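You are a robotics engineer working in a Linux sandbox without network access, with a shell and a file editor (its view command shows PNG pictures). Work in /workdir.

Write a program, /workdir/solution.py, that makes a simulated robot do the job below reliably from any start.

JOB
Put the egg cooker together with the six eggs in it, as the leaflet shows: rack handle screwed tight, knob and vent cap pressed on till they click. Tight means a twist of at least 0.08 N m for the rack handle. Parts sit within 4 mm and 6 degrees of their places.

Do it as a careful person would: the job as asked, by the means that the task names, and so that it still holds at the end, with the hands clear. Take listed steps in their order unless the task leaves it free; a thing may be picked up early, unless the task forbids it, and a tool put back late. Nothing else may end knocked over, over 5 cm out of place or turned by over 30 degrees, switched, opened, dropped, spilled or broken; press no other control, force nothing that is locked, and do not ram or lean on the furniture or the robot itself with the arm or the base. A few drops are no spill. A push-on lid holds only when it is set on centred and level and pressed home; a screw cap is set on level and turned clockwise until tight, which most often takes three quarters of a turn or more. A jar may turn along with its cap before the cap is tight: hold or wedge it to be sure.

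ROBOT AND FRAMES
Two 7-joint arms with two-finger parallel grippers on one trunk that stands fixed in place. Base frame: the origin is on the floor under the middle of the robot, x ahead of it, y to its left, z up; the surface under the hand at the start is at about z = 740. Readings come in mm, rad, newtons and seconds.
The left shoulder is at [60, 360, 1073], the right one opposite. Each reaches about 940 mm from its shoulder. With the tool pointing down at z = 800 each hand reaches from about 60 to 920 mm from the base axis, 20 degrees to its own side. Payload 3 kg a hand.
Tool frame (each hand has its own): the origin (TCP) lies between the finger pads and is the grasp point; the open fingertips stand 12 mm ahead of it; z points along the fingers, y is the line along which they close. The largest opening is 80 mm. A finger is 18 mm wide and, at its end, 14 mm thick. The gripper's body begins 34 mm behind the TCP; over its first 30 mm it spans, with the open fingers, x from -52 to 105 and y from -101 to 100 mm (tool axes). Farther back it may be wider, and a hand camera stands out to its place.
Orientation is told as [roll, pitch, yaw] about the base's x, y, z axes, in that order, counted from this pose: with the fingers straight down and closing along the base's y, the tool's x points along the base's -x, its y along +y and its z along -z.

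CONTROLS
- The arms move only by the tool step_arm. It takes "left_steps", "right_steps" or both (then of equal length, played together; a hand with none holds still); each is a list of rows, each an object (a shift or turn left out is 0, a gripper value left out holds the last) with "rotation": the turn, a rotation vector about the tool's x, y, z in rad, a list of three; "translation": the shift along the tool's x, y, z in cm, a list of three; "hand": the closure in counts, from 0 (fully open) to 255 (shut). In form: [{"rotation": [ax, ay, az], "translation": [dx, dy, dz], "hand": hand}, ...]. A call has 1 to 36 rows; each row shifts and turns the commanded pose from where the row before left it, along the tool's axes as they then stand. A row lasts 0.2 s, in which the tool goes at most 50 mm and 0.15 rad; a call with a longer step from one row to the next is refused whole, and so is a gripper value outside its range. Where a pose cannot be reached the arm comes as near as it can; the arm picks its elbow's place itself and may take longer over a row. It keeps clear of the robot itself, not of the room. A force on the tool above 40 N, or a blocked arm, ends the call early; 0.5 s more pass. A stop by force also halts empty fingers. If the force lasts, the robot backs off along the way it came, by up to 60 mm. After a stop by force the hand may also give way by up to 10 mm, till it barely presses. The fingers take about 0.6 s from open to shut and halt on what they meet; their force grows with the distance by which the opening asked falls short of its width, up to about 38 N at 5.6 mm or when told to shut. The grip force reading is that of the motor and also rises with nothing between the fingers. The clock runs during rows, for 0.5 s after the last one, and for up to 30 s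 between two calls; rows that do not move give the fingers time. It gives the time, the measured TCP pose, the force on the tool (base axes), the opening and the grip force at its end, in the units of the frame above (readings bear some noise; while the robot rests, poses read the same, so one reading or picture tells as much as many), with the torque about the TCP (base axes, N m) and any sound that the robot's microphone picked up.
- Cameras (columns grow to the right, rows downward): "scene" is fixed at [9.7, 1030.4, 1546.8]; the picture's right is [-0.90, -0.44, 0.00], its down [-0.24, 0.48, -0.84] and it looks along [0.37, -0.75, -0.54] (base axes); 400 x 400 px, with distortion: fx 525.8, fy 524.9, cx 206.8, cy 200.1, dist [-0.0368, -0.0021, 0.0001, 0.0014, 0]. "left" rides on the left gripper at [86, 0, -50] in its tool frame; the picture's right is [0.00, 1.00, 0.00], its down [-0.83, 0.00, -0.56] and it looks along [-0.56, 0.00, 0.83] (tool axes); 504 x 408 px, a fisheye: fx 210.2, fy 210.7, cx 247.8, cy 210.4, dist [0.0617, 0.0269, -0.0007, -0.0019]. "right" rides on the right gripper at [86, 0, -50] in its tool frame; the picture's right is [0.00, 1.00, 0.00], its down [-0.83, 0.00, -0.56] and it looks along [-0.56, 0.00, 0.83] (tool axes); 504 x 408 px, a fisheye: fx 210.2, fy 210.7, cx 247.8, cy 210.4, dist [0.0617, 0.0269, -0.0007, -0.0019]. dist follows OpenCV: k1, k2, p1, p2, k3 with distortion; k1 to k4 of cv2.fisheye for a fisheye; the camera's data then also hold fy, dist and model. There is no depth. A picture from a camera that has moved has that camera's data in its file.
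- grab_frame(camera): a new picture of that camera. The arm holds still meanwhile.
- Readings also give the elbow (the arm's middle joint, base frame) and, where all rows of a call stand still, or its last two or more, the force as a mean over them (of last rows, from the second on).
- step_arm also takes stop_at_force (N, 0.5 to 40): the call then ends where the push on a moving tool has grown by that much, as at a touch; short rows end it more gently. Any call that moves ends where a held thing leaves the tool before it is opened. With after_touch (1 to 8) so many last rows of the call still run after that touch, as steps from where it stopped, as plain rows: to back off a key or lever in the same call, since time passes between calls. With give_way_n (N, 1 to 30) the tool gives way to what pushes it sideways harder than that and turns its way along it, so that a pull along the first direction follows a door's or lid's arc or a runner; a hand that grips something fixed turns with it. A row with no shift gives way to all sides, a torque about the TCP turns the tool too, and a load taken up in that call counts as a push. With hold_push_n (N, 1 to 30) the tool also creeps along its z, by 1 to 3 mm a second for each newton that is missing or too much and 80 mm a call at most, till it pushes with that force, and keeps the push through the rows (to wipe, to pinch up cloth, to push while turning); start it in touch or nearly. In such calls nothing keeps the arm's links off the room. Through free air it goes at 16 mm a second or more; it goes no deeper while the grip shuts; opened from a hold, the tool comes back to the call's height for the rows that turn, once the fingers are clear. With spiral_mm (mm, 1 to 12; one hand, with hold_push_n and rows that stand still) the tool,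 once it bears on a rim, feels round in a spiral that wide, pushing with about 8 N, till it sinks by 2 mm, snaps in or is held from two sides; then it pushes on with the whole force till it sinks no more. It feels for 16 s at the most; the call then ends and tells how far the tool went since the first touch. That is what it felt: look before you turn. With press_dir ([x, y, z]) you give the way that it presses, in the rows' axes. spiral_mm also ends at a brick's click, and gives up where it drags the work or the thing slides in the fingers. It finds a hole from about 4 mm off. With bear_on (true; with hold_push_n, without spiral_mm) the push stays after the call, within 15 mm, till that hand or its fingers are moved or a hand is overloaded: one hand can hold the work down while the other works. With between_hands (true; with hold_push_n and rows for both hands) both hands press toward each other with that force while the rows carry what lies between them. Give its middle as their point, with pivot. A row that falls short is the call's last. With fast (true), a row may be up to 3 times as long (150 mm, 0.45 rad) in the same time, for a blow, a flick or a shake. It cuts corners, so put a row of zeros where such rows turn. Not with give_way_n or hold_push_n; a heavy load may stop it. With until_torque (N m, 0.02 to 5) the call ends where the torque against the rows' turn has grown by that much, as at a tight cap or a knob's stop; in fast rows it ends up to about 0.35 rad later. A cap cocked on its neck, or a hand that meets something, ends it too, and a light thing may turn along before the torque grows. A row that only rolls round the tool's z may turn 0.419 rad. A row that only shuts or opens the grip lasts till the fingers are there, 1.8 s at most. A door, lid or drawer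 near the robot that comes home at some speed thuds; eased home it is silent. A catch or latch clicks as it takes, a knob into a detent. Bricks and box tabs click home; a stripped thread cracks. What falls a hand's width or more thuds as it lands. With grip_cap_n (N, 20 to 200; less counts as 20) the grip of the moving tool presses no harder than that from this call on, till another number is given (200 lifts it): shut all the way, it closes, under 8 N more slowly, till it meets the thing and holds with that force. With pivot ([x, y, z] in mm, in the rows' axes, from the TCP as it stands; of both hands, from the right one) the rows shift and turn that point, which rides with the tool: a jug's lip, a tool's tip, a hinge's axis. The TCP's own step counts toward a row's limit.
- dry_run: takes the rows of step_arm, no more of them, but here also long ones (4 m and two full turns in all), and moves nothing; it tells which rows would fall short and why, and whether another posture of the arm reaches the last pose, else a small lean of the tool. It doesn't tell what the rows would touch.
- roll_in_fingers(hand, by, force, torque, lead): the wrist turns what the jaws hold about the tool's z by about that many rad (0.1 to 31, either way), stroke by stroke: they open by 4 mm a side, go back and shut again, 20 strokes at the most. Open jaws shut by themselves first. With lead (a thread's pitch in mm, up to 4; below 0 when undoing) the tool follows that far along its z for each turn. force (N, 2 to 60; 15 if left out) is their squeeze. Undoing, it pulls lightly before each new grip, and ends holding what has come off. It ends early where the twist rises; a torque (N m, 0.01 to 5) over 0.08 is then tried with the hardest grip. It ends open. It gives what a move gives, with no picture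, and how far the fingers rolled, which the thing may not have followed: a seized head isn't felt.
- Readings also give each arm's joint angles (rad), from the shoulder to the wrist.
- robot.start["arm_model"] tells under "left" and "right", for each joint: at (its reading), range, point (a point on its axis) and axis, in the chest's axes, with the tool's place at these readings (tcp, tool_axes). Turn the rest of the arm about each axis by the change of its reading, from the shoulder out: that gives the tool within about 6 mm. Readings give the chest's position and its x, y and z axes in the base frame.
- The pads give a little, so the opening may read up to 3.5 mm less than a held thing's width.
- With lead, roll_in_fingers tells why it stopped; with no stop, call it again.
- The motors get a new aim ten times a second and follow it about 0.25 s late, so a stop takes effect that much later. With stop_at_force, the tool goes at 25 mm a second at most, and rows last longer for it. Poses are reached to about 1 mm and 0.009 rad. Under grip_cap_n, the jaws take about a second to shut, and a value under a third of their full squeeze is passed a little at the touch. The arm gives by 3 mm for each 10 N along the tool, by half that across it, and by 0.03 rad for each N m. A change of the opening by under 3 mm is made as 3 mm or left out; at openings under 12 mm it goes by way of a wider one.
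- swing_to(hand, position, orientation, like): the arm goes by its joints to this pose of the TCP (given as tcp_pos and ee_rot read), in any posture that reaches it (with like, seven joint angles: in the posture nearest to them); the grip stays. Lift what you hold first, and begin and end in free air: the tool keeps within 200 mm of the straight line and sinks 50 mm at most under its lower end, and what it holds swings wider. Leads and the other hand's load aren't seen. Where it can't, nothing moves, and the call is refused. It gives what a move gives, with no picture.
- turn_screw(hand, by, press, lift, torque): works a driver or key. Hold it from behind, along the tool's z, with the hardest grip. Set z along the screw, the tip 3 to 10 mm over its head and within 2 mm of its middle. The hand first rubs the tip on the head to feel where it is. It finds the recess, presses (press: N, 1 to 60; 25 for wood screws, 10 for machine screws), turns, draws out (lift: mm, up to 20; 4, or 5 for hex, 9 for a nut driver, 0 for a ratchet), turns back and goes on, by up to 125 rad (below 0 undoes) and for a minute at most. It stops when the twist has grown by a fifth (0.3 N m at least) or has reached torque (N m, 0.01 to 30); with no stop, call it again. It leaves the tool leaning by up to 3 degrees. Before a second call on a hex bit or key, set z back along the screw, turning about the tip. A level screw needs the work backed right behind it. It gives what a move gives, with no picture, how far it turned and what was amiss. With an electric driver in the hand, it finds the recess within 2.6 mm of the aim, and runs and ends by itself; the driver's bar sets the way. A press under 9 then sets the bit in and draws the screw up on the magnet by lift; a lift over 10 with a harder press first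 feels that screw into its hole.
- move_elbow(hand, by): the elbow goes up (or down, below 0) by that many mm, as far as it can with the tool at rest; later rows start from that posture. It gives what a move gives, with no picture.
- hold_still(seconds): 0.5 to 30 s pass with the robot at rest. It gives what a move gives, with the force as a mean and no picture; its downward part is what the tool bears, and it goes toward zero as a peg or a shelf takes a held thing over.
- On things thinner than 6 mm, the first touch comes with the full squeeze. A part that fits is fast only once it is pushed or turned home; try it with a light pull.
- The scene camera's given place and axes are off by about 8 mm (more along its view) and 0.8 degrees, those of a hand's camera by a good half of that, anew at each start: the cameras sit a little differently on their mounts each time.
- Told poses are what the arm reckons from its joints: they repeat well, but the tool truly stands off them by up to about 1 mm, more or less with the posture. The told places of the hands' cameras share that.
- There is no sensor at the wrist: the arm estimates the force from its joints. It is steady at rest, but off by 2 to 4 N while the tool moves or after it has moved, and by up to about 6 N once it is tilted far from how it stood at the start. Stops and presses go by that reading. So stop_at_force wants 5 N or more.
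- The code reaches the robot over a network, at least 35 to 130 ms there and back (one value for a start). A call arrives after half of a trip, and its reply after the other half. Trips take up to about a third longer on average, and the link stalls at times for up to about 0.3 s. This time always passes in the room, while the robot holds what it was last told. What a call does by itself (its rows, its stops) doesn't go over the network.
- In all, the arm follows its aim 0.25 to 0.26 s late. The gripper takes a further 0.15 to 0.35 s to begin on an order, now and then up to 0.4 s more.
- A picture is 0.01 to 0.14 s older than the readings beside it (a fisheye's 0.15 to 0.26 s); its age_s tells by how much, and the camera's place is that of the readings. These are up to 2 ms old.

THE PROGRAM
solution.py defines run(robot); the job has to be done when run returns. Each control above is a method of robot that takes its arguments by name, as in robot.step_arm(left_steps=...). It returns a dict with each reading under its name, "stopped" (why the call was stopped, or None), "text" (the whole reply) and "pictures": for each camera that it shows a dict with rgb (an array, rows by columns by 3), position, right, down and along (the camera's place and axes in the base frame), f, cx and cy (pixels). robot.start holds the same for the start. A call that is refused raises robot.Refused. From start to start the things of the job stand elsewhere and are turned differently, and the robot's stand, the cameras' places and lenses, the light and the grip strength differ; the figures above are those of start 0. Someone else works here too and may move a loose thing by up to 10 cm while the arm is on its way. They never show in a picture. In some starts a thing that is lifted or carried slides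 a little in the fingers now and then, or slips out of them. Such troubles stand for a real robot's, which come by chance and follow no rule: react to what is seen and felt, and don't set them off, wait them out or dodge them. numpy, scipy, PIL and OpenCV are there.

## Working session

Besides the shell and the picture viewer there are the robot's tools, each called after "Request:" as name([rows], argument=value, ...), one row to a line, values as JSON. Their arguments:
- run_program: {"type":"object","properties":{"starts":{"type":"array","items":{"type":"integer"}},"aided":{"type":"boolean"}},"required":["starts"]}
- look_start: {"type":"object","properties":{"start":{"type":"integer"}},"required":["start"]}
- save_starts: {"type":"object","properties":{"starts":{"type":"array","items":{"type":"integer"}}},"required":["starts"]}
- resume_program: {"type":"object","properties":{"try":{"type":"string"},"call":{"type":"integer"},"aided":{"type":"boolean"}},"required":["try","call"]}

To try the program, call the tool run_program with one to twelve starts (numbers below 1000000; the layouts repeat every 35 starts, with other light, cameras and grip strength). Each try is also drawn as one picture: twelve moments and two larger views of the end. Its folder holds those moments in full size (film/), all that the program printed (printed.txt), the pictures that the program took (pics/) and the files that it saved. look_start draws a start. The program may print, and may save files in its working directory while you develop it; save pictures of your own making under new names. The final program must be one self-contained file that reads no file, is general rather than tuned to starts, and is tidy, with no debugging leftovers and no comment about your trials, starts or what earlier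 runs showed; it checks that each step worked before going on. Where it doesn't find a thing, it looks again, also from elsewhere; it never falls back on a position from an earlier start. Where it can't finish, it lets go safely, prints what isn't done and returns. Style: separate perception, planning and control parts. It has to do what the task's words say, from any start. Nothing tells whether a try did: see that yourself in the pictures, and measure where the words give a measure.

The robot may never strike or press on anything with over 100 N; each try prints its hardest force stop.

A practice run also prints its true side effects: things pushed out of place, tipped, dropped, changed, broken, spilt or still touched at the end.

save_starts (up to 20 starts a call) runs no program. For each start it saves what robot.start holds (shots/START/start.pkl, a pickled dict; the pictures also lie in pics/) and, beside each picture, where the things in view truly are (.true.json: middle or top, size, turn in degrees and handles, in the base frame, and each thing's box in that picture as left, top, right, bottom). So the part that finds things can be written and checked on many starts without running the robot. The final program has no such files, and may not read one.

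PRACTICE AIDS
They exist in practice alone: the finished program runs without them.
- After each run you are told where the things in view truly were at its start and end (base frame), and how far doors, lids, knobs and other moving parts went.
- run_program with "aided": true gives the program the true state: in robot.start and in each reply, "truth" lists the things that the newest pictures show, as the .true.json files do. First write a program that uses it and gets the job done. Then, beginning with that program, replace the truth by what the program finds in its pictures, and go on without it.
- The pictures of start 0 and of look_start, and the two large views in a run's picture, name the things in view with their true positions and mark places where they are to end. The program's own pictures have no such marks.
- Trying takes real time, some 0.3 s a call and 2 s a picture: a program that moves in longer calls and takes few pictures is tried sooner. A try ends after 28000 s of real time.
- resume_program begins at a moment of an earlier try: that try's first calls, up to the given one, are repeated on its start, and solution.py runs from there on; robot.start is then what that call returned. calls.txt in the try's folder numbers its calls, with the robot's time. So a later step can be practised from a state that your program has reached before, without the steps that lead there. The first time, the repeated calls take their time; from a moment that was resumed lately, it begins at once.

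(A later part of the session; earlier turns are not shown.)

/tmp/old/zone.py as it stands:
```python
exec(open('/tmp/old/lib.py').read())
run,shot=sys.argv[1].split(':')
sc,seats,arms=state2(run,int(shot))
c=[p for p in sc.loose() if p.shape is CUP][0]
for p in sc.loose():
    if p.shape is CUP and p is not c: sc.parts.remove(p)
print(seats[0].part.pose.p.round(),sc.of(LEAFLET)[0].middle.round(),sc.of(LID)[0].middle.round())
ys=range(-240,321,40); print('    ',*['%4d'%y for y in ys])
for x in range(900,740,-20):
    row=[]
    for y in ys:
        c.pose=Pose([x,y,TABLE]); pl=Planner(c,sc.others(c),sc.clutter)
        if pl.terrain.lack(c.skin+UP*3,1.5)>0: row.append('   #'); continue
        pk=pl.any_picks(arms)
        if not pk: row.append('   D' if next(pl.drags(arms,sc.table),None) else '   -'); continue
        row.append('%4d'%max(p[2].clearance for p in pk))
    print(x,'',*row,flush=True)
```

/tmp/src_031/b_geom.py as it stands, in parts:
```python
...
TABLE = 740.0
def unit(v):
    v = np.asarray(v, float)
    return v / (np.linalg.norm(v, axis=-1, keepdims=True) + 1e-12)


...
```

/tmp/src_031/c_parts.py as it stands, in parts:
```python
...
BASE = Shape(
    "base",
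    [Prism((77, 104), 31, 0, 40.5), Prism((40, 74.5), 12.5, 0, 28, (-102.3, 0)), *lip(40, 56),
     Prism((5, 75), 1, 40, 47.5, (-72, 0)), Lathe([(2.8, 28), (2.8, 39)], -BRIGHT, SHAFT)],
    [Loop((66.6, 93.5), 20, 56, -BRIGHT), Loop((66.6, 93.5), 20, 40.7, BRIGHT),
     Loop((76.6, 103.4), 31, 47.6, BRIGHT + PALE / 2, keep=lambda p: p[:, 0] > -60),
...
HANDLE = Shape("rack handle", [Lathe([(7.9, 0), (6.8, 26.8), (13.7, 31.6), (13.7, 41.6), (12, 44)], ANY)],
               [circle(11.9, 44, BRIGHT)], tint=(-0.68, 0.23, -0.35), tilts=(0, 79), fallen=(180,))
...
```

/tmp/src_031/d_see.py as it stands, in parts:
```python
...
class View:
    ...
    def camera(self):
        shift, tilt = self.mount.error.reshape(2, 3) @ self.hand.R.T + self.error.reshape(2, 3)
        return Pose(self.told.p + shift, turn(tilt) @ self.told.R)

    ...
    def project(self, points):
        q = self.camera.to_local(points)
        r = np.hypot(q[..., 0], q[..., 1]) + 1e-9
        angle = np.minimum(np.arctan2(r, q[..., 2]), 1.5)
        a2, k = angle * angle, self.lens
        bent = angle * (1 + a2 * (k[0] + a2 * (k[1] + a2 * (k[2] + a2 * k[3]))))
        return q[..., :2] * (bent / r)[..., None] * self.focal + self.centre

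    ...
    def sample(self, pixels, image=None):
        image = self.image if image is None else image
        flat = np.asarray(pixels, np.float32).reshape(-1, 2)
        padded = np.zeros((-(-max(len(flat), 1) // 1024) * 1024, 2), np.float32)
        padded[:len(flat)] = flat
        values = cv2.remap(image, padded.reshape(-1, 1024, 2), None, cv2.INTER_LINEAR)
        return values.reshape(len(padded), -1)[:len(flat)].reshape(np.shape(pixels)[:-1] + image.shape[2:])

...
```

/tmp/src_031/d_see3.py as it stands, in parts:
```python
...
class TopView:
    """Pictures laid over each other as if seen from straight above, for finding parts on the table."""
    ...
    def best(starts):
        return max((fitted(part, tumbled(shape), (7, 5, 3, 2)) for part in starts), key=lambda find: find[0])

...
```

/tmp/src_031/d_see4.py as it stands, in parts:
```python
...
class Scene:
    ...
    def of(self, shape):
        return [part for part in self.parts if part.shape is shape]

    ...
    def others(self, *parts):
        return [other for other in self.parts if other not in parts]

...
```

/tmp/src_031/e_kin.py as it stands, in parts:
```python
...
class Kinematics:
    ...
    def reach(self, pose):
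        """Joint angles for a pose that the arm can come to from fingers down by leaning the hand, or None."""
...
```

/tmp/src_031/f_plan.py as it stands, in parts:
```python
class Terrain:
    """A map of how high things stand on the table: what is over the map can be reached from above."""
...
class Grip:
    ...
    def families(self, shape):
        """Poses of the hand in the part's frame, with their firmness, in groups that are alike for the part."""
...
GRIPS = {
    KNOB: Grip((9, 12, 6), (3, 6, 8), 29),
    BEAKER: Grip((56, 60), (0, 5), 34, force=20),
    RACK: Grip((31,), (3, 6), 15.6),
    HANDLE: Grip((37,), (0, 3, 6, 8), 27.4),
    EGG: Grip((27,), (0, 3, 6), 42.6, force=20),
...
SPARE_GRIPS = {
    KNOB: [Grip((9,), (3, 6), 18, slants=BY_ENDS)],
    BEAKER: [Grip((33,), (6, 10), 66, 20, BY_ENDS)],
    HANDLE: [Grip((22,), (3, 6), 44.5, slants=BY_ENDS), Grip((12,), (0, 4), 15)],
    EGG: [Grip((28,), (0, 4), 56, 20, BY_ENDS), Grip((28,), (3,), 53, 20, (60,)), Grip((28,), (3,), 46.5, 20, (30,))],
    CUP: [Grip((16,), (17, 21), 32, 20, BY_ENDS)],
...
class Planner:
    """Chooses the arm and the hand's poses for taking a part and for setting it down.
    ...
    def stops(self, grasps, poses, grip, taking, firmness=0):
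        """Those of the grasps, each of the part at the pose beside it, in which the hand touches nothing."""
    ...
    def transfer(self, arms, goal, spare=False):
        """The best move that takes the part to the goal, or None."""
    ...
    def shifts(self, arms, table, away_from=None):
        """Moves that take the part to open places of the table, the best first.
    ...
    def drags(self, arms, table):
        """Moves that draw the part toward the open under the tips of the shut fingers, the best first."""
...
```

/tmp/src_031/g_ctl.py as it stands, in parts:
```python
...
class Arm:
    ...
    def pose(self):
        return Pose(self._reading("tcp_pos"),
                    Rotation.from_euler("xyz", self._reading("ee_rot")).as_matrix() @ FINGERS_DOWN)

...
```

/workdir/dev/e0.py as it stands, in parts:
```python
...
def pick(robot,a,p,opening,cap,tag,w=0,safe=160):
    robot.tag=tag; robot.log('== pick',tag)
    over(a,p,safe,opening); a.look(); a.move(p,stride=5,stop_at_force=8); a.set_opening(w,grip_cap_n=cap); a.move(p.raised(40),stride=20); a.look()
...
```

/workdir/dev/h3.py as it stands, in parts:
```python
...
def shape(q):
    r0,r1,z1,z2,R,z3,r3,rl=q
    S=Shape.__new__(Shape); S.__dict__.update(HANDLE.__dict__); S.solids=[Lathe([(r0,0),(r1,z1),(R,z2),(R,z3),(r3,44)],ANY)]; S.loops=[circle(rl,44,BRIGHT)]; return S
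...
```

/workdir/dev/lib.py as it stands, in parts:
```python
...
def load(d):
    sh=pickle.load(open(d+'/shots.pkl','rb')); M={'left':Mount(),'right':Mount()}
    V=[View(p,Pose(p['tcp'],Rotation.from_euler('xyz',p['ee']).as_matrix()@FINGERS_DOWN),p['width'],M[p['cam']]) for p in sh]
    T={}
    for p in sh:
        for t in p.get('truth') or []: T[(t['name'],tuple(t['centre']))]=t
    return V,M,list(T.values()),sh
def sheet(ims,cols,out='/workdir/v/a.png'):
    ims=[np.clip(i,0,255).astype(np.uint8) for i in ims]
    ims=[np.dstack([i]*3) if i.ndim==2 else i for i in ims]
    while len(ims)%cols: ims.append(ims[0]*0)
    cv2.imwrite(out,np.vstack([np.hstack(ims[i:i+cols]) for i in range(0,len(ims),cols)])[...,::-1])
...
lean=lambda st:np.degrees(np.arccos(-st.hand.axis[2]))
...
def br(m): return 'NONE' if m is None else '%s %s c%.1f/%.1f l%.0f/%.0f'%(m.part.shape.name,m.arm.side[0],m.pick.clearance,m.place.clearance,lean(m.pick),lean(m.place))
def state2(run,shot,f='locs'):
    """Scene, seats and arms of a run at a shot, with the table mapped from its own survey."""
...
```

Request:
run_program(starts=[26,27])

```text
start 26: the program ran to its end; ended at 765 s after 337 calls; force stops 0; side effects: none; picture: runs/032_start26/film.png
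truly, at the start (base frame, mm): egg cooker base middle [584.0, -100.0, 768.0], turned -94.0 degrees; egg rack middle [557.0, 140.0, 765.0], turned -87.0 degrees; fresh egg middle [518.0, -319.0, 772.0], turned -90.0 degrees; fresh egg middle [590.0, -319.0, 772.0], turned -90.0 degrees; fresh egg middle [518.0, -381.0, 772.0], turned -90.0 degrees; fresh egg middle [590.0, -381.0, 772.0], turned -90.0 degrees; fresh egg middle [518.0, -443.0, 772.0], turned -90.0 degrees; fresh egg middle [617.0, -526.0, 761.0], turned -175.0 degrees; upper tier middle [724.0, 141.0, 799.0], turned -93.0 degrees; poaching cup middle [798.0, -15.0, 756.0], turned -85.0 degrees; poaching cup middle [750.0, -126.0, 756.0], turned -93.0 degrees; poaching cup middle [787.0, -203.0, 756.0], turned -90.0 degrees; poaching cup middle [884.0, -186.0, 756.0], turned 41.0 degrees; cooker lid middle [806.0, -383.0, 778.0], turned -64.0 degrees; water beaker middle [552.0, -252.0, 773.0], turned -86.0 degrees; rack handle middle [499.0, -245.0, 752.0], turned 142.0 degrees
truly, at the end (base frame, mm): egg cooker base middle [584.0, -101.0, 768.0], turned -94.0 degrees; egg rack middle [617.0, -103.0, 805.0], turned -93.0 degrees; fresh egg middle [656.0, -46.0, 812.0], turned -4.0 degrees; fresh egg middle [582.0, -101.0, 812.0], turned 56.0 degrees; fresh egg middle [648.0, -165.0, 812.0], turned 26.0 degrees; fresh egg middle [578.0, -161.0, 813.0], turned -150.0 degrees; fresh egg middle [586.0, -42.0, 813.0], turned -97.0 degrees; upper tier middle [617.0, -104.0, 847.0], turned -94.0 degrees; poaching cup middle [653.0, -56.0, 878.0], turned -101.0 degrees; poaching cup middle [581.0, -149.0, 878.0], turned -43.0 degrees; poaching cup middle [647.0, -156.0, 878.0], turned -88.0 degrees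; poaching cup middle [589.0, -51.0, 878.0], turned 145.0 degrees; cooker lid middle [618.0, -102.0, 914.0], turned -94.0 degrees; water beaker middle [500.0, -136.0, 787.0], turned -99.0 degrees; steam vent cap middle [618.0, -102.0, 954.0], turned -38.0 degrees; timer knob middle [508.0, -57.0, 779.0], turned 100.0 degrees

start 27: the program ran to its end; ended at 260 s after 120 calls; force stops 0; side effects: none; picture: runs/032_start27/film.png
truly, at the start (base frame, mm): egg cooker base middle [547.0, -60.0, 768.0], turned -90.0 degrees; egg rack middle [496.0, 209.0, 765.0], turned -84.0 degrees; fresh egg middle [423.0, -216.0, 768.0], turned -92.0 degrees; fresh egg middle [540.0, -270.0, 772.0], turned -90.0 degrees; fresh egg middle [468.0, -332.0, 772.0], turned -90.0 degrees; fresh egg middle [540.0, -332.0, 772.0], turned -90.0 degrees; fresh egg middle [424.0, -463.0, 762.0], turned -15.0 degrees; fresh egg middle [540.0, -394.0, 772.0], turned -90.0 degrees; upper tier middle [711.0, 219.0, 799.0], turned -3.0 degrees; poaching cup middle [709.0, 47.0, 756.0], turned -72.0 degrees; poaching cup middle [703.0, -64.0, 756.0], turned -87.0 degrees; poaching cup middle [713.0, -153.0, 756.0], turned -88.0 degrees; poaching cup middle [799.0, -95.0, 756.0], turned 83.0 degrees; cooker lid middle [680.0, -320.0, 778.0], turned -84.0 degrees; water beaker middle [518.0, -201.0, 773.0], turned 17.0 degrees; rack handle middle [411.0, -48.0, 752.0], turned 64.0 degrees
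truly, at the end (base frame, mm): egg cooker base middle [547.0, -60.0, 768.0], turned -90.0 degrees; egg rack middle [580.0, -60.0, 805.0], turned -90.0 degrees; fresh egg middle [423.0, -216.0, 768.0], turned -92.0 degrees; fresh egg middle [540.0, -270.0, 772.0], turned -90.0 degrees; fresh egg middle [468.0, -332.0, 772.0], turned -90.0 degrees; fresh egg middle [540.0, -332.0, 772.0], turned -90.0 degrees; fresh egg middle [424.0, -463.0, 762.0], turned -15.0 degrees; fresh egg middle [540.0, -394.0, 772.0], turned -90.0 degrees; upper tier middle [711.0, 219.0, 799.0], turned -3.0 degrees; poaching cup middle [709.0, 47.0, 756.0], turned -72.0 degrees; poaching cup middle [703.0, -64.0, 756.0], turned -87.0 degrees; poaching cup middle [713.0, -153.0, 756.0], turned -88.0 degrees; poaching cup middle [799.0, -95.0, 756.0], turned 83.0 degrees; cooker lid middle [680.0, -320.0, 778.0], turned -84.0 degrees; water beaker middle [466.0, -101.0, 787.0], turned -22.0 degrees; rack handle middle [411.0, -48.0, 752.0], turned 64.0 degrees
Stopped: there is no way to go on with the rack handle. Not in place: rack handle, egg, upper tier, poaching cup, lid, vent cap.
```

```bash
cd /workdir && grep '^>' runs/032_start27/log.txt | cut -c1-200 | head -90; echo ------; grep '^>' runs/032_start26/log.txt | grep -v -E "locate|held|touch|lean" | cut -c1-200 | head -80
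```

```text
> leaflet [(0.74, array([942., -98., 873.])), (0.11, array([ 941., -298.,  873.]))]
> find water beaker 0.63 [ 518.8 -201.2  773. ] 0.0
> find rack handle 0.72 [410.9 -48.8 752. ] 1.38
> find timer knob 0.91 [ 808.2 -304.5  749. ] 0.0
> find vent cap 0.93 [481.1  66.5 747.4] 0.0
> find egg 0.81 [ 540.8 -269.9  770.1] 0.0
> find egg 0.8 [ 541.2 -393.2  770.9] 0.0
> find egg 0.79 [ 469.5 -331.7  770.7] 0.0
> find egg 0.75 [ 541.3 -331.6  770.2] 0.0
> find egg 0.69 [ 423.9 -217.2  767.1] 0.0
> find egg 0.63 [ 424.3 -461.4  765.8] 1.52
> plan timer knob seat right 25.7 [(12.0, array([ 808., -305.,  757.]), 0, -10), (12.0, array([469., -22., 786.]), 0, -10)]
>   locate timer knob 0.77 [-1.4 -0.6 -0.2] [ 0.   0.  -6.9]
>   held timer knob [0.95 0.85 0.79] [-1.4  0.2  0.3] [0.1 0.2 0. ]
>   locate base 0.45 [-1.   1.   0.5] [0.  0.  0.3]
>   touch 9.6
>   pressed True [ 1.7  0.2 -0.3]
>   locate timer knob 0.84 [-0.1 -0.1 -0.2] [-0.9  1.4  0. ]
> SEATED timer knob True [ 1.6  0.2 -0.5] 1.1 q3 0.332
> plan water beaker seat right 28.2 [(18.0, array([ 519., -201.,  796.]), 0, 60), (18.0, array([ 466., -100.,  811.]), 0, 20)]
>   locate water beaker 0.55 [-0.2  0.2  0.2] [0. 0. 0.]
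>   held water beaker [0.54 0.44 0.38] [-0.7 -0.8  0. ] [ 0.1  0.  -0. ]
>   locate base 0.68 [ 1.  -2.3  0.9] [ 0.   0.  -0.8]
>   touch -0.7
>   locate water beaker 0.49 [-0.   0.6 -0.4] [-0.2  0.3  0. ]
> SEATED water beaker True [-0.  -0.2 -1.1] 0.5 q3 0.49
> plan rack seat right 27.7 [(18.0, array([496., 208., 774.]), 0, 36), (18.0, array([580., -61., 815.]), 0, 30)]
>   locate base 0.76 [0.2 1.4 0. ] [0.  0.  0.5]
>   locate water beaker 0.74 [ 0.4 -1.2  0.7] [-0.1 -0.1 -0. ]
>   locate rack 0.76 [-0.   0.7  0.1] [0. 0. 0.]
>   held rack [0.58 0.48 0.42] [-0.1 -0.3 -0.1] [ 0.2  0.1 -0. ]
>   locate base 0.82 [-0.6 -0.6 -0.4] [ 0.  0. -0.]
>   touch 0.6
>   locate rack 0.7 [-0.2 -0.1 -0. ] [-0.2 -0.1 -0.1]
> SEATED rack True [0.3 0.6 0.6] 0.3 q3 0.447
> TROUBLE there is no way to go on with the rack handle
>   locate rack 0.57 [ 0.4 -0.1  0. ] [-0.   0.   0.2]
>   locate base 0.71 [0.4 0.6 0. ] [0.  0.  0.1]
>   locate rack 0.57 [-0.4 -0.6  0. ] [ 0.  -0.  -0.1]
>   locate poaching cup 0.57 [1.1 0.2 0. ] [0. 0. 0.]
>   locate poaching cup 0.52 [0.4 0.4 0. ] [ 0.  0. -0.]
>   locate rack handle 0.6 [-0.3 -0.4  0. ] [ 0.   0.  -0.3]
>   locate vent cap 0.94 [-0.7 -0.   0. ] [ 0.  0. -0.]
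>   locate egg 0.7 [-0.2  0.2  0. ] [0. 0. 0.]
> TROUBLE there is no way to go on with the rack handle
>   locate rack 0.58 [0.3 0.  0. ] [-0. -0. -0.]
>   locate base 0.69 [0.3 0.  0. ] [ 0.  0. -0.]
>   locate rack 0.58 [-0.3 -0.   0. ] [-0.  0.  0.]
>   locate poaching cup 0.57 [ 0.2 -0.   0. ] [0. 0. 0.]
>   locate poaching cup 0.51 [0.3 0.  0. ] [0. 0. 0.]
>   locate rack handle 0.6 [0.3 0.2 0. ] [ 0.   0.  -0.5]
>   locate vent cap 0.94 [0.3 0.1 0. ] [ 0.  0. -0.]
>   locate egg 0.7 [0.2 0.  0. ] [0. 0. 0.]
> TROUBLE there is no way to go on with the rack handle
>   locate rack 0.58 [-0.2 -0.2  0. ] [-0.  0. -0.]
>   locate base 0.72 [-0.2 -0.2  0. ] [ 0.   0.  -0.1]
>   locate rack 0.58 [0.2 0.2 0. ] [-0.   0.   0.1]
>   locate poaching cup 0.57 [-0.2 -0.1  0. ] [0. 0. 0.]
>   locate poaching cup 0.51 [-0.3 -0.   0. ] [ 0.  0. -0.]
>   locate rack handle 0.57 [-0.1 -0.2  0. ] [ 0.   0.  -0.3]
>   locate vent cap 0.93 [ 0.1 -0.3  0. ] [ 0.  0. -0.]
>   locate egg 0.73 [-0.1  0.   0. ] [0. 0. 0.]
> TROUBLE there is no way to go on with the rack handle
>   locate rack 0.58 [-0.1  0.2  0. ] [-0.   0.   0.1]
>   locate base 0.72 [-0.1  0.   0. ] [0.  0.  0.1]
>   locate rack 0.58 [ 0.1 -0.   0. ] [ 0.  -0.  -0.1]
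>   locate poaching cup 0.56 [0.2 0.7 0. ] [0. 0. 0.]
>   locate poaching cup 0.51 [0.6 0.4 0. ] [ 0.  0. -0.]
>   locate rack handle 0.67 [0.1 0.4 0. ] [-0.   0.   0.2]
>   locate vent cap 0.94 [0.2 0.4 0. ] [0. 0. 0.]
>   locate egg 0.69 [ 0.3 -0.2  0. ] [0. 0. 0.]
>   locate rack 0.5 [-0.8  0.2  0. ] [ 0.  -0.  -0.2]
>   locate base 0.69 [-0.8  0.3  0. ] [ 0.  0. -0.]
>   locate rack 0.5 [ 0.8 -0.3  0. ] [0. 0. 0.]
>   locate upper tier 0.64 [-0.6  0.1  0. ] [ 0.   0.  -0.3]
>   locate lid 0.53 [ 0.9 -1.1  0. ] [ 0.   0.  -0.2]
>   locate poaching cup 0.62 [-0.1 -0.1  0. ] [0. 0. 0.]
>   locate poaching cup 0.55 [-0.9 -0.2  0. ] [ 0.  0. -0.]
>   locate poaching cup 0.55 [-2.1 -1.1  0. ] [ 0.  0. -0.]
>   locate poaching cup 0.53 [-0.9 -1.7  0. ] [ 0.  0. -0.]
>   locate rack handle 0.6 [-1.   0.7  0. ] [0.  0.  0.3]
>   locate vent cap 0.85 [-1.2  0.5  0. ] [0. 0. 0.]
>   locate egg 0.68 [0.2 0.2 0. ] [ 0.  0. -0.]
>   locate egg 0.73 [ 0.5 -0.4  0. ] [ 0.  0. -0.]
>   locate egg 0.68 [-0.1 -0.3  0. ] [ 0.  0. -0.]
>   locate egg 0.68 [-0.1  0.   0. ] [ 0.  0. -0.]
>   locate egg 0.6 [-0.5  0.3  0. ] [ 0.  0. -0.]
>   locate egg 0.55 [-1.3 -0.3  0. ] [ 0.   0.  -1.2]
> TROUBLE there is no way to go on with the rack handle
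>   locate rack 0.56 [1. 0. 0.] [-0.  0. -0.]
------
> leaflet [(0.65, array([1024.,  -76.,  873.])), (0.27, array([1003.,  -84.,  873.]))]
> find water beaker 0.63 [ 552.2 -251.5  773. ] 0.0
> find rack handle 0.76 [ 499.3 -244.7  752. ] 1.38
> find timer knob 0.84 [ 865.8 -108.3  749. ] 0.0
> find vent cap 0.91 [457.3  47.9 747.4] 0.0
> find egg 0.82 [ 590.4 -319.2  770.5] 0.0
> find egg 0.81 [ 518.9 -319.5  769.8] 0.0
> find egg 0.81 [ 590.6 -381.2  771.3] 0.0
> find egg 0.79 [ 519.2 -443.2  769.7] 0.0
> find egg 0.78 [ 518.9 -381.4  770.6] 0.0
> find egg 0.6 [ 618.8 -524.9  765.2] 0.0
> plan timer knob seat right 20.1 [(12.0, array([ 863., -108.,  760.]), 20, 160), (12.0, array([506., -57., 789.]), 20, 156)]
>   pressed True [ 0.  -0.2 -0.3]
> SEATED timer knob True [ 1.  -0.2  2.6] 0.8 q3 0.489
> plan water beaker seat right 28.6 [(18.0, array([ 552., -252.,  796.]), 0, 30), (18.0, array([ 501., -135.,  810.]), 0, 16)]
> SEATED water beaker True [-0.4 -0.2 -0.1] 0.4 q3 0.363
> plan rack seat right 27.6 [(18.0, array([557., 140., 774.]), 0, 3), (18.0, array([ 617., -103.,  814.]), 0, -4)]
> SEATED rack True [-0.2 -0.3 -0.2] 0.1 q3 0.243
> plan rack handle seat right 23.1 [(12.0, array([ 498., -260.,  758.]), 1, 86), (18.0, array([ 617., -100.,  859.]), 80, 97)]
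>   threaded 4.4 [-0.2  0.3  4.4]
> SEATED rack handle True [-0.5  0.3  5.4] 1.2 q3 0.101
>   roll 18.867 True [ 617.  -103.3  860.5] None
> plan egg seat right 21.2 [(6.0, array([ 591., -382.,  777.]), 10, -43), (4.5, array([ 653., -106.,  818.]), 10, -33)]
> SEATED egg True [-0.3  -0.    0.83] 1.1 q3 -0.152
> LEAN 1.9
> plan egg seat right 18.0 [(4.5, array([ 591., -319.,  776.]), 10, 1), (3.0, array([ 582., -101.,  818.]), 10, 147)]
> SEATED egg True [ 0.3  -0.    0.13] 1.1 q3 0.251
> LEAN 1.5
> plan egg seat right 24.3 [(6.0, array([ 519., -382.,  776.]), 0, -40), (12.0, array([ 649., -165.,  819.]), 0, 76)]
> SEATED egg True [ 0.3   0.3  -0.27] 0.4 q3 0.281
> LEAN 0.2
> plan egg seat right 23.2 [(6.0, array([ 519., -443.,  776.]), 0, -14), (6.0, array([ 579., -161.,  818.]), 0, -73)]
> SEATED egg True [ 0.3  -0.   -0.07] 0.5 q3 -0.147
> LEAN 1.2
> plan egg seat right 23.6 [(4.5, array([ 519., -320.,  775.]), 0, 10), (12.0, array([655., -46., 818.]), 0, 96)]
> SEATED egg True [ 0.4   0.1  -0.37] 3.0 q3 0.33
> LEAN 1.8
> plan egg seat right 25.6 [(18.0, array([ 619., -524.,  773.]), 10, -19), (9.0, array([586., -41., 818.]), 10, -53)]
> TROUBLE the fingers missed the egg
> plan egg seat right 18.4 [(1.5, array([ 614., -523.,  773.]), 0, -19), (6.0, array([585., -42., 818.]), 0, 67)]
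> TROUBLE the egg isn't where it was
> guesses egg [(1.3, array([ 617., -522.,  758.]), 68), (0.4, array([ 573., -502.,  773.]), 108), (0.13, array([ 779., -517.,  773.]), 8), (0.12, array([ 469., -463.,  764.]), 89)]
>   ENDS [13828, -11525] [ 0.05 -0.99  0.11]
> EXAMINED egg 0.73 [ 617. -522.  758.] [ 617.1 -523.4  760.5] 84
> plan egg seat right 19.3 [(18.0, array([ 617., -523.,  766.]), 4, 93), (4.5, array([581., -36., 813.]), 80, 127)]
> SEATED egg True [-0.1  -0.5   0.13] 1.9 q3 -0.152
> LEAN 2.8
> plan upper tier seat left 26.7 [(18.0, array([723., 140., 846.]), 0, -33), (18.0, array([ 616., -103.,  894.]), 0, -34)]
> SEATED upper tier True [ 0.  -0.8  0.6] 0.2 q3 0.211
> plan poaching cup seat right 21.4 [(18.0, array([ 787., -204.,  777.]), 0, -56), (4.5, array([ 646., -156.,  900.]), 0, -54)]
> SEATED poaching cup True [0.3 0.1 0.6] 0.6 q3 -0.668
> plan poaching cup seat right 20.7 [(12.0, array([796., -17., 777.]), 10, 52), (6.0, array([652., -57., 899.]), 10, 36)]
> SEATED poaching cup True [ 0.9 -0.3  0.3] 0.3 q3 -0.316
> plan poaching cup seat right 21.3 [(12.0, array([ 751., -126.,  777.]), 10, 167), (6.0, array([ 581., -150.,  899.]), 10, 216)]
> SEATED poaching cup True [-0.2  2.4  0. ] 1.7 q3 0.216
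> plan poaching cup seat right 16.2 [(12.0, array([ 882., -187.,  775.]), 20, 32), (3.0, array([590., -54., 897.]), 20, 136)]
> SEATED poaching cup True [ 1.  -0.   0.1] 1.8 q3 0.246
> plan lid seat right 27.3 [(18.0, array([ 806., -382.,  803.]), 0, -4), (18.0, array([ 618., -104.,  939.]), 0, -33)]
> SEATED lid True [1.  0.9 0.4] 0.5 q3 -0.298
> plan vent cap seat right 23.8 [(18.0, array([456.,  47., 757.]), 10, 0), (6.0, array([ 617., -103.,  963.]), 9, -4)]
>   pressed True [ 1.   0.3 -0.7]
> SEATED vent cap True [ 0.6   0.8  -0.65] 0.5 q3 -0.168
```

```bash
cd /workdir && sed -n 80,140p dev/lib.py; cat dev/t3.py; cat dev/zone.py; ls runs/031_start26/pics | head -30; ls shots | tr '\n' ' '
```

```text
    return pickle.load(open(f,'rb'))
def relocs(d):
    m=recal(d); out=locs(d); sh=pickle.load(open(d+'/shots.pkl','rb'))
    for vs,p,o,L,_ in out:
        for v,(i,e,t) in zip(vs,L['views']): v.mount.error=m[sh[i]['cam']].copy(); v.old=e
    return out
def state(run,shot):
    """The scene as the program believed it at the first locate at or after a shot."""
    d='/workdir/runs/'+run.replace('_','_start'); s=int(run.split('_')[1])%35
    L=next(L for L in pickle.load(open(d+'/locs.pkl','rb')) if L['views'] and L['views'][-1][0]>=shot)
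    P,bare,cl,arms,steps=world(s); sc=Scene(); sc.parts=[Part(SH[n],Pose(p,R)) for n,p,R in L['parts']]; sc.table=bare; sc.clutter=cl
    seats=leaflet_steps(); seats[0].part=sc.of(BASE)[0]
    for x in seats[1:]:
        for p in sc.of(x.shape):
            if x.on.part and np.linalg.norm(p.pose.p-x.goal.p)<7 and not p.on: x.part=p; p.on=x.on.part; break
    return sc,seats,arms
def br(m): return 'NONE' if m is None else '%s %s c%.1f/%.1f l%.0f/%.0f'%(m.part.shape.name,m.arm.side[0],m.pick.clearance,m.place.clearance,lean(m.pick),lean(m.place))
def state2(run,shot,f='locs'):
    """Scene, seats and arms of a run at a shot, with the table mapped from its own survey."""
    d='/workdir/runs/'+run.replace('_','_start'); Ls=[L for L in pickle.load(open(d+'/locs.pkl','rb')) if L['views']]
    mk=lambda L:[Part(SH[n],Pose(p,R)) for n,p,R in L['parts']]
    V,M,T,sh=load(d)
    for L in Ls[::-1]:
        for i,e,t in L['views']: M[sh[i]['cam']].error=e; M[sh[i]['cam']].table_tint=t
    n0=Ls[0]['views'][0][0]; V=V[:n0]
    for v in V: v.clear=v._clear_pixels()
    cells=np.dstack(np.mgrid[0:800:2,0:1000:2])*1.5+Terrain.CORNER
    sc=Scene(); sc.table,sc.clutter=(np.kron(m,np.ones((2,2),bool)) for m in map_table(V,mk(Ls[0]),cells)); sc.felt=np.zeros_like(sc.clutter); sc.V=V; sc.first=mk(Ls[0])
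    sc.parts=mk(next(L for L in (Ls if f=='locs' else pickle.load(open(d+'/exam.pkl','rb'))) if L['views'][-1][0]>=shot))
    if f!='locs':
        L=next(L for L in pickle.load(open(d+'/exam.pkl','rb')) if L['views'][-1][0]>=shot); vs=[x for x in locs(d,'exam') if x[3]['views'][-1][0]>=shot][0][0]
        sc.parts[0]=identify(vs,sc.parts[0],sc.parts[1:])[1]
    seats=leaflet_steps(); seats[0].part=sc.of(BASE)[0]
    for x in seats[1:]:
        for p in sc.of(x.shape):
            if x.on.part and np.linalg.norm(p.pose.p-x.goal.p)<7 and not p.on: x.part=p; p.on=x.on.part; break
    st=pickle.load(open('/workdir/shots/%d/start.pkl'%(int(run.split('_')[1])%35),'rb'))
    return sc,seats,{A('left',st):0,A('right',st):0}
def plan_map(sc,k=1):
    T=Terrain(sc.parts); h=((T.heights-TABLE).clip(0,150)*1.2+70)*(T.heights>TABLE)
    im=np.dstack([h+60*sc.table*(h==0),h+40*sc.table*(h==0),h]); im[sc.clutter]=im[sc.clutter]*0.5+(0,0,140)
    return im[100:600,60:560][::-1,::-1]
exec(open('/workdir/dev/lib.py').read())
def br(m): return 'NONE' if m is None else '%s c%.1f/%.1f l%.0f/%.0f'%(m.arm.side[0],m.pick.clearance,m.place.clearance,lean(m.pick),lean(m.place))
for s in eval(sys.argv[1]):
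    P,bare,cl,arms,steps=world(s); sc=Scene(); sc.parts=P; sc.table=bare; sc.clutter=cl; sc.felt=np.zeros_like(cl); t0=time.time(); o=[]
    seats=leaflet_steps(); seats[0].part=sc.of(BASE)[0]; st=Strategy(sc,seats); last=None; tm=0
    while not all(x.part for x in seats):
        t1=time.time(); m=st.next_move({a:1.0*(a is last) for a in arms}); tm=max(tm,time.time()-t1)
        if m is None: o.append('STUCK at '+next(x for x in seats if not x.part).shape.name); break
        last=m.arm
        if m.seat:
            if m.clearance<3: o.append('['+m.part.shape.name[-6:]+' '+br(m)+']')
            m.part.pose=m.seat.goal; m.seat.part=m.part; m.part.on=m.seat.on.part
        else:
            o.append('%s%s %s %s->%s;'%(m.part.shape.name[-6:],'E' if m.pick.grip.slants[0] else '',br(m),m.part.middle[:2].round(),m.place.part_pose.to_world(m.part.shape.middle).round())); m.part.pose=m.place.part_pose
    print(s,'%.0fs max %.0fs'%(time.time()-t0,tm),' '.join(o),flush=True)
exec(open('/workdir/dev/lib.py').read())
run,shot=sys.argv[1].split(':')
sc,seats,arms=state2(run,int(shot))
c=[p for p in sc.loose() if p.shape is CUP][0]
for p in sc.loose():
    if p.shape is CUP and p is not c: sc.parts.remove(p)
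print(seats[0].part.pose.p.round(),sc.of(LEAFLET)[0].middle.round(),sc.of(LID)[0].middle.round())
ys=range(-240,321,40); print('    ',*['%4d'%y for y in ys])
for x in range(900,740,-20):
    row=[]
    for y in ys:
        c.pose=Pose([x,y,TABLE]); pl=Planner(c,sc.others(c),sc.clutter)
        if pl.terrain.lack(c.skin+UP*3,1.5)>0: row.append('   #'); continue
        pk=pl.any_picks(arms)
        if not pk: row.append('   D' if next(pl.drags(arms,sc.table),None) else '   -'); continue
        row.append('%4d'%max(p[2].clearance for p in pk))
    print(x,'',*row,flush=True)
000_left.json
000_left.png
000_right.json
000_right.png
000_scene.json
000_scene.png
003_left.json
003_left.png
006_left.json
006_left.png
008_left.json
008_left.png
011_left.json
011_left.png
014_left.json
014_left.png
018_right.json
018_right.png
020_right.json
020_right.png
023_right.json
023_right.png
025_right.json
025_right.png
028_right.json
028_right.png
032_right.json
032_right.png
040_right.json
040_right.png
0 1 10 11 12 13 14 15 16 17 18 19 2 20 21 22 23 3 4 5 6 7 8 9 
```

Request:
save_starts(starts=[24,25,26,27,28,29,30,31,32,33,34])

```text
shots/24: start.pkl, pics/000_scene.true.json, pics/000_right.true.json, pics/000_left.true.json
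shots/25: start.pkl, pics/000_scene.true.json, pics/000_right.true.json, pics/000_left.true.json
shots/26: start.pkl, pics/000_scene.true.json, pics/000_right.true.json, pics/000_left.true.json
shots/27: start.pkl, pics/000_scene.true.json, pics/000_right.true.json, pics/000_left.true.json
shots/28: start.pkl, pics/000_scene.true.json, pics/000_right.true.json, pics/000_left.true.json
shots/29: start.pkl, pics/000_scene.true.json, pics/000_right.true.json, pics/000_left.true.json
shots/30: start.pkl, pics/000_scene.true.json, pics/000_right.true.json, pics/000_left.true.json
shots/31: start.pkl, pics/000_scene.true.json, pics/000_right.true.json, pics/000_left.true.json
shots/32: start.pkl, pics/000_scene.true.json, pics/000_right.true.json, pics/000_left.true.json
shots/33: start.pkl, pics/000_scene.true.json, pics/000_right.true.json, pics/000_left.true.json
shots/34: start.pkl, pics/000_scene.true.json, pics/000_right.true.json, pics/000_left.true.json
```

```bash
cd /workdir && awk '$2>490' runs/031_start26/calls.txt | awk '{printf "%s:%s%s ", $1,$2,substr($4,1,1)}'; echo; cat runs/031_start26/pics/040_right.json | head -c 900
```

```text
198:493.4s 199:493.5g 200:496.0s 201:496.1g 202:498.6s 203:498.7g 204:502.6s 205:502.7g 206:513.1s 207:513.2g 208:514.2s 209:516.6s 210:517.8s 211:519.0s 212:522.0s 213:526.9s 214:527.0g 215:530.4s 216:530.5g 217:536.3s 218:539.6s 219:539.8g 220:543.0s 221:543.2g 222:549.8s 223:549.9g 224:552.4s 225:552.5g 226:555.0s 227:555.1g 228:559.0s 229:559.0g 230:570.2s 231:575.0s 232:577.7s 233:577.8g 234:581.1s 235:581.2g 236:585.8s 237:589.1s 238:589.2g 239:591.7s 240:591.8g 241:594.2s 242:594.4g 243:598.3s 244:598.4g 245:607.6s 246:609.4s 247:609.4g 248:612.3s 249:612.5g 250:614.9s 251:615.1g 252:619.8s 253:619.9g 254:625.7s 255:625.8g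 256:628.5s 257:630.2s 258:630.3g 259:633.2s 260:633.3g 261:635.8s 262:635.9g 263:640.6s 264:640.7g 265:646.6s 266:646.7g 267:655.4s 268:658.1s 269:659.1s 270:661.8s 271:661.9g 272:665.2s 273:665.3g 274:669.9s 275:673.3s 276:674.3s 277:674.4g 278:676.9s 279:677.1g 280:679.6s 281:679.7g 282:683.5s 283:683.6g 284:693.7s 285:698.4s 286:701.1s 287:701.2g 288:704.5s 289:704.6g 290:709.1s 291:712.4s 292:712.5g 293:715.0s 294:715.0g 295:717.5s 296:717.7g 297:721.5s 298:721.6g 299:732.0s 300:736.7s 301:739.9s 302:742.7s 303:742.8g 304:746.1s 305:746.2g 306:752.5s 307:752.7g 308:756.5s 309:756.6g 310:759.1s 311:759.2g 312:761.7s 313:761.8g 314:773.7s 
{"position": [572.3, -458.9, 808.0], "right": [-0.2414, 0.9704, 0.0025], "down": [0.5675, 0.1391, 0.8115], "along": [0.7872, 0.1974, -0.5843], "f": 210.2, "cx": 247.8, "cy": 210.4, "fy": 210.7, "dist": [0.0617, 0.0269, -0.0007, -0.0019], "model": "fisheye", "age_s": 0.188}
```

```bash
cd /workdir && python3 - <<'E'
import cv2,numpy as np,glob,json
ids=[207,214,216,219,221,223,225,227,229,238,240,242]
ims=[]
for i in ids:
    f=glob.glob('runs/031_start26/pics/%03d_*.png'%i)[0]; im=cv2.imread(f); j=json.load(open(f[:-3]+'json'))
    im=(255*(im/255.)**0.8).astype(np.uint8)
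    cv2.putText(im,'%d %s'%(i,np.round(j['position']).astype(int)),(5,18),0,0.55,(255,255,255),1); ims.append(cv2.resize(im,None,fx=0.8,fy=0.8,interpolation=cv2.INTER_AREA))
cv2.imwrite('v/a.png',np.vstack([np.hstack(ims[i:i+4]) for i in range(0,12,4)]))
E
```

```text
Traceback (most recent call last):
  File "<stdin>", line 5, in <module>
IndexError: list index out of range
```

```bash
cd /workdir && ls runs/031_start26/pics/*.png | xargs -n1 basename | tr '\n' ' '; grep -c grab runs/031_start26/calls.txt
```

```text
000_left.png 000_right.png 000_scene.png 003_left.png 006_left.png 008_left.png 011_left.png 014_left.png 018_right.png 020_right.png 023_right.png 025_right.png 028_right.png 032_right.png 040_right.png 047_right.png 050_right.png 057_right.png 066_right.png 069_right.png 076_right.png 083_right.png 085_right.png 087_right.png 090_right.png 097_right.png 104_right.png 106_right.png 113_right.png 121_right.png 123_right.png 134_right.png 136_right.png 143_right.png 149_right.png 152_right.png 154_right.png 160_right.png 167_right.png 169_right.png 171_right.png 178_right.png 184_right.png 186_right.png 189_right.png 195_right.png 201_right.png 204_right.png 206_right.png 212_right.png 219_right.png 221_right.png 223_right.png 226_right.png 229_right.png 231_right.png 233_right.png 235_right.png 237_right.png 240_right.png 247_right.png 249_right.png 252_right.png 255_right.png 257_right.png 259_right.png 261_right.png 263_right.png 268_right.png 270_right.png 273_right.png 275_right.png 277_right.png 279_right.png 283_left.png 285_left.png 287_left.png 289_left.png 291_left.png 294_right.png 296_right.png 298_right.png 301_right.png 303_right.png 308_right.png 310_right.png 315_right.png 317_right.png 319_right.png 321_right.png 325_right.png 327_right.png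 331_right.png 333_right.png 335_right.png 337_right.png 342_right.png 344_right.png 347_right.png 349_right.png 351_right.png 353_right.png 99
```

```bash
cd /workdir && python3 - <<'E'
import cv2,numpy as np,glob,json
ids=[229,231,233,235,237,240,247,249,252,255,257,259,261,263,273,275]
ims=[]
for i in ids:
    f=glob.glob('runs/031_start26/pics/%03d_*.png'%i)[0]; im=cv2.imread(f); j=json.load(open(f[:-3]+'json'))
    im=(255*(im/255.)**0.8).astype(np.uint8)
    cv2.putText(im,'%d %s'%(i,np.round(j['position']).astype(int)),(5,18),0,0.55,(255,255,255),1); ims.append(cv2.resize(im,None,fx=0.7,fy=0.7,interpolation=cv2.INTER_AREA))
cv2.imwrite('v/a.png',np.vstack([np.hstack(ims[i:i+4]) for i in range(0,16,4)]))
E
```

```text
(no output)
```

View /workdir/v/a.png

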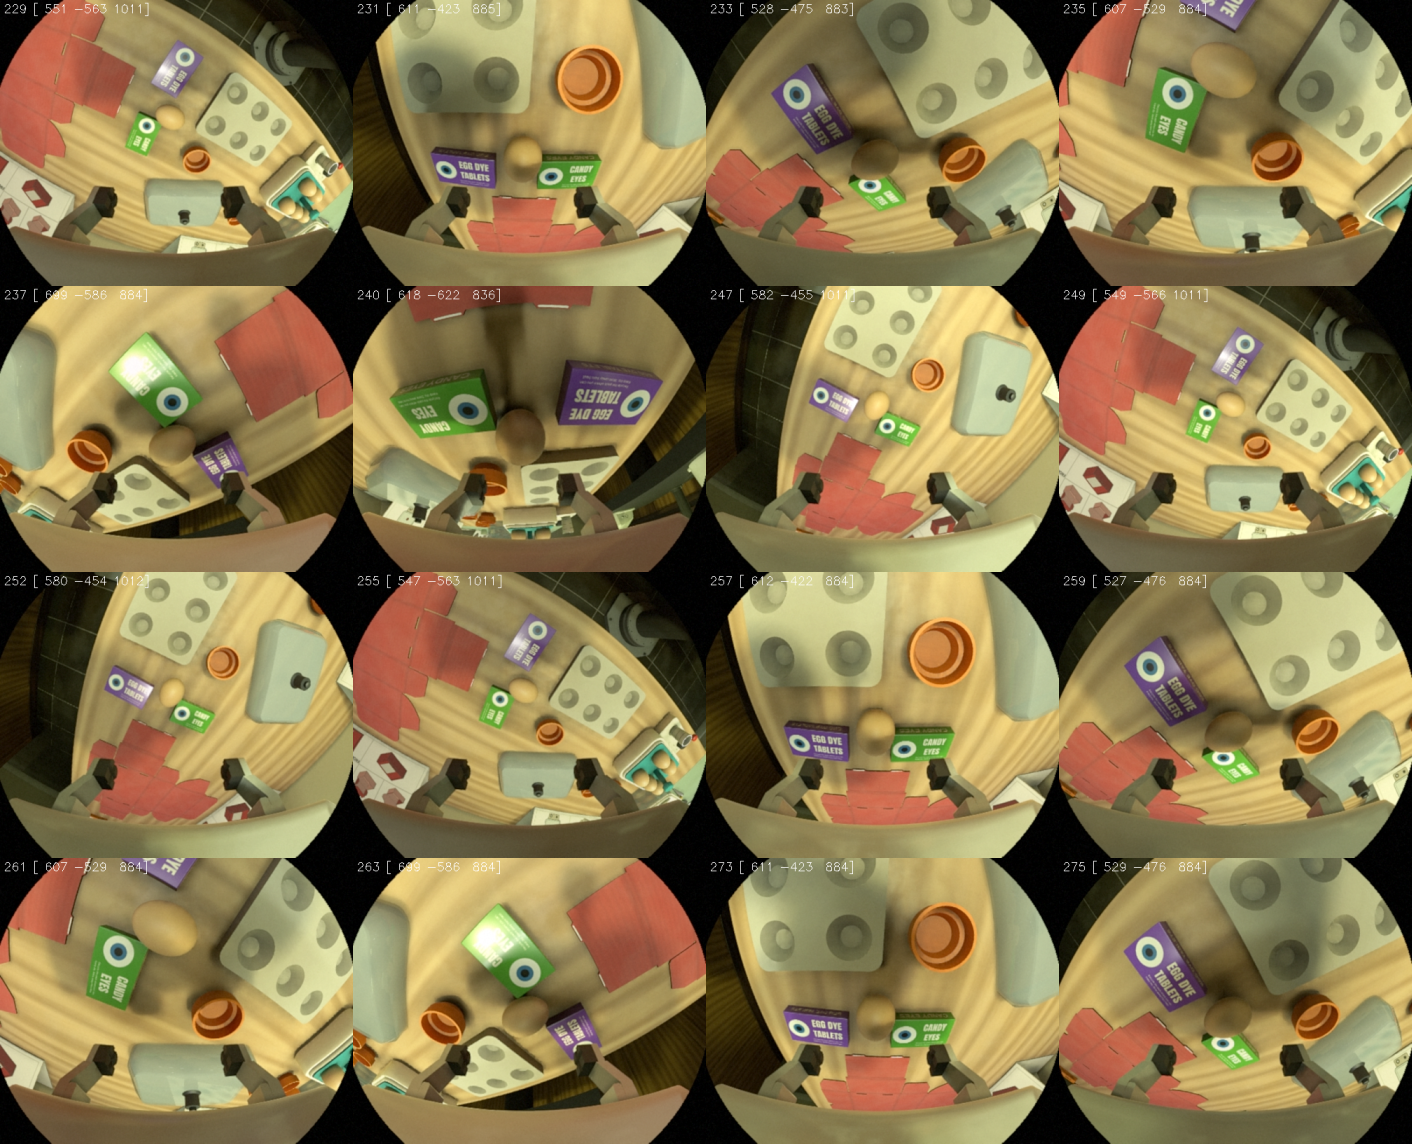

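```bash
cd /workdir && cat > dev/n1.py <<'E'
exec(open('/workdir/dev/lib.py').read())
ims=[]
for run,shot in (('032_26',10),('032_27',22)):
    sc,seats,arms=state2(run,shot)
    T=Terrain(sc.parts); h=((T.heights-TABLE).clip(0,150)*1.2+70)*(T.heights>TABLE)
    im=np.dstack([h+60*sc.table*(h==0),h+40*sc.table*(h==0),h]); im[sc.clutter]=im[sc.clutter]*0.5+(0,0,140)
    ims.append(im[150:650,0:700][::-1,::-1])
    top=TopView(sc.V,(60+150*1.5,-750),(60+650*1.5,-750+700*1.5),1.5)
    pts=np.dstack([top.xy,np.full(top.xy.shape[:2],TABLE+8)]); acc=0; w=0
    for v in sc.V:
        k=(v.sample(v.project(pts),v.clear)>0.99)*unit(v.camera.p-pts)[...,2]**16; acc=acc+k[...,None]*v.sample(v.project(pts)); w=w+k
    ims.append((acc/(w[...,None]+1e-9))[:500,:700][::-1,::-1])
sheet(ims,2)
E
OMP_NUM_THREADS=1 python3 dev/n1.py
```

```text
(no output)
```

View /workdir/v/a.png

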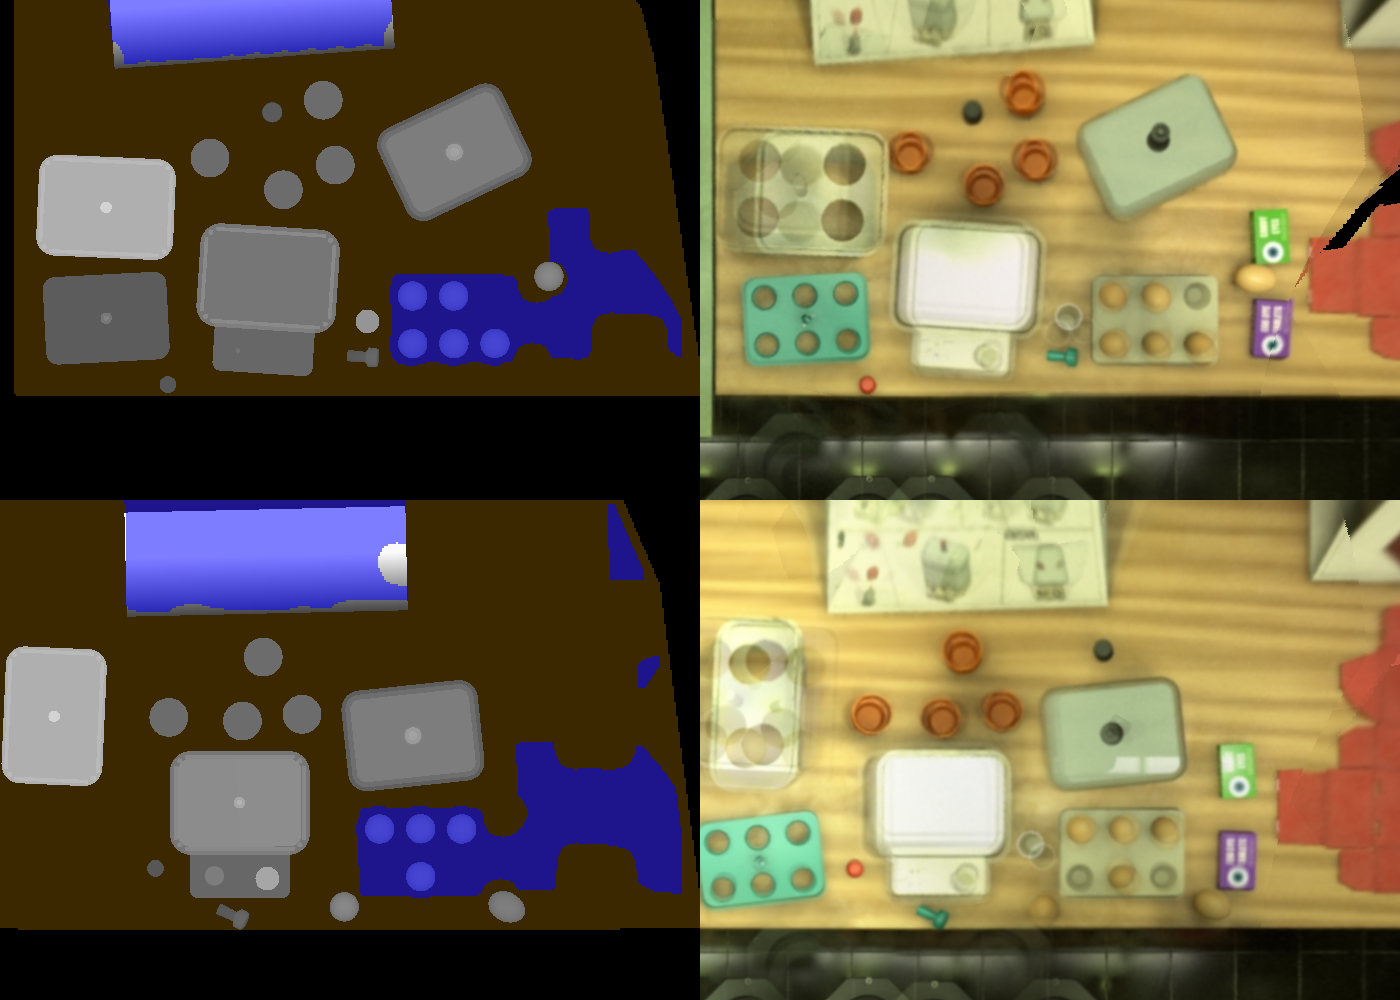

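```bash
cd /workdir && cat > dev/n2.py <<'E'
exec(open('/workdir/dev/lib.py').read())
for shot in (10,22):
    sc,seats,arms=state2('032_27',shot)
    h=sc.of(HANDLE)[0]; print(shot,h.middle,h.pose.axis,'base',sc.of(BASE)[0].pose.p,[s.shape.name for s in seats if s.part])
    pl=Planner(h,sc.others(h),sc.clutter)
    for grip in [GRIPS[HANDLE],*SPARE_GRIPS[HANDLE]]:
        st=[s for f,g in grip.families(HANDLE) for s in pl.stops(g,itertools.repeat(h.pose),grip,True,f)]
        print(' grip',grip.heights,grip.width,len(st),sorted({s.clearance for s in st}))
        for a in arms:
            k=a.kinematics; r=[(s,k.reach(s.hand)) for s in st]; r=[x for x in r if x[1] is not None]
            v,b=pl.best(k,st); print('   ',a.side,len(r),v,b and (b.clearance,lean(b),b.hand.axis))
    print(' shifts',[br(m) for m in itertools.islice(pl.shifts(arms,sc.table),3)])
    print(' drags',[(m.place.hand.p-m.pick.hand.p) for m in itertools.islice(pl.drags(arms,sc.table),3)])
    print(' direct',br(pl.transfer(arms,seats[4].goal)))
E
OMP_NUM_THREADS=1 python3 dev/n2.py
```

```text
10 [411.25 -49.09 751.95] [-0.42 -0.89  0.19] base [580.19 -60.03 740.  ] ['base']
 grip (37,) 27.4 0 []
    left 0 -inf None
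    right 0 -inf None
 grip (22,) 44.5 0 []
    left 0 -inf None
    right 0 -inf None
 grip (12,) 15 0 []
    left 0 -inf None
    right 0 -inf None
 shifts []
 drags []
 direct NONE
22 [411.25 -49.09 751.95] [-0.42 -0.89  0.19] base [579.9  -60.5  739.59] ['base', 'timer knob', 'water beaker', 'rack']
 grip (37,) 27.4 0 []
    left 0 -inf None
    right 0 -inf None
 grip (22,) 44.5 0 []
    left 0 -inf None
    right 0 -inf None
 grip (12,) 15 0 []
    left 0 -inf None
    right 0 -inf None
 shifts []
 drags []
 direct NONE
```

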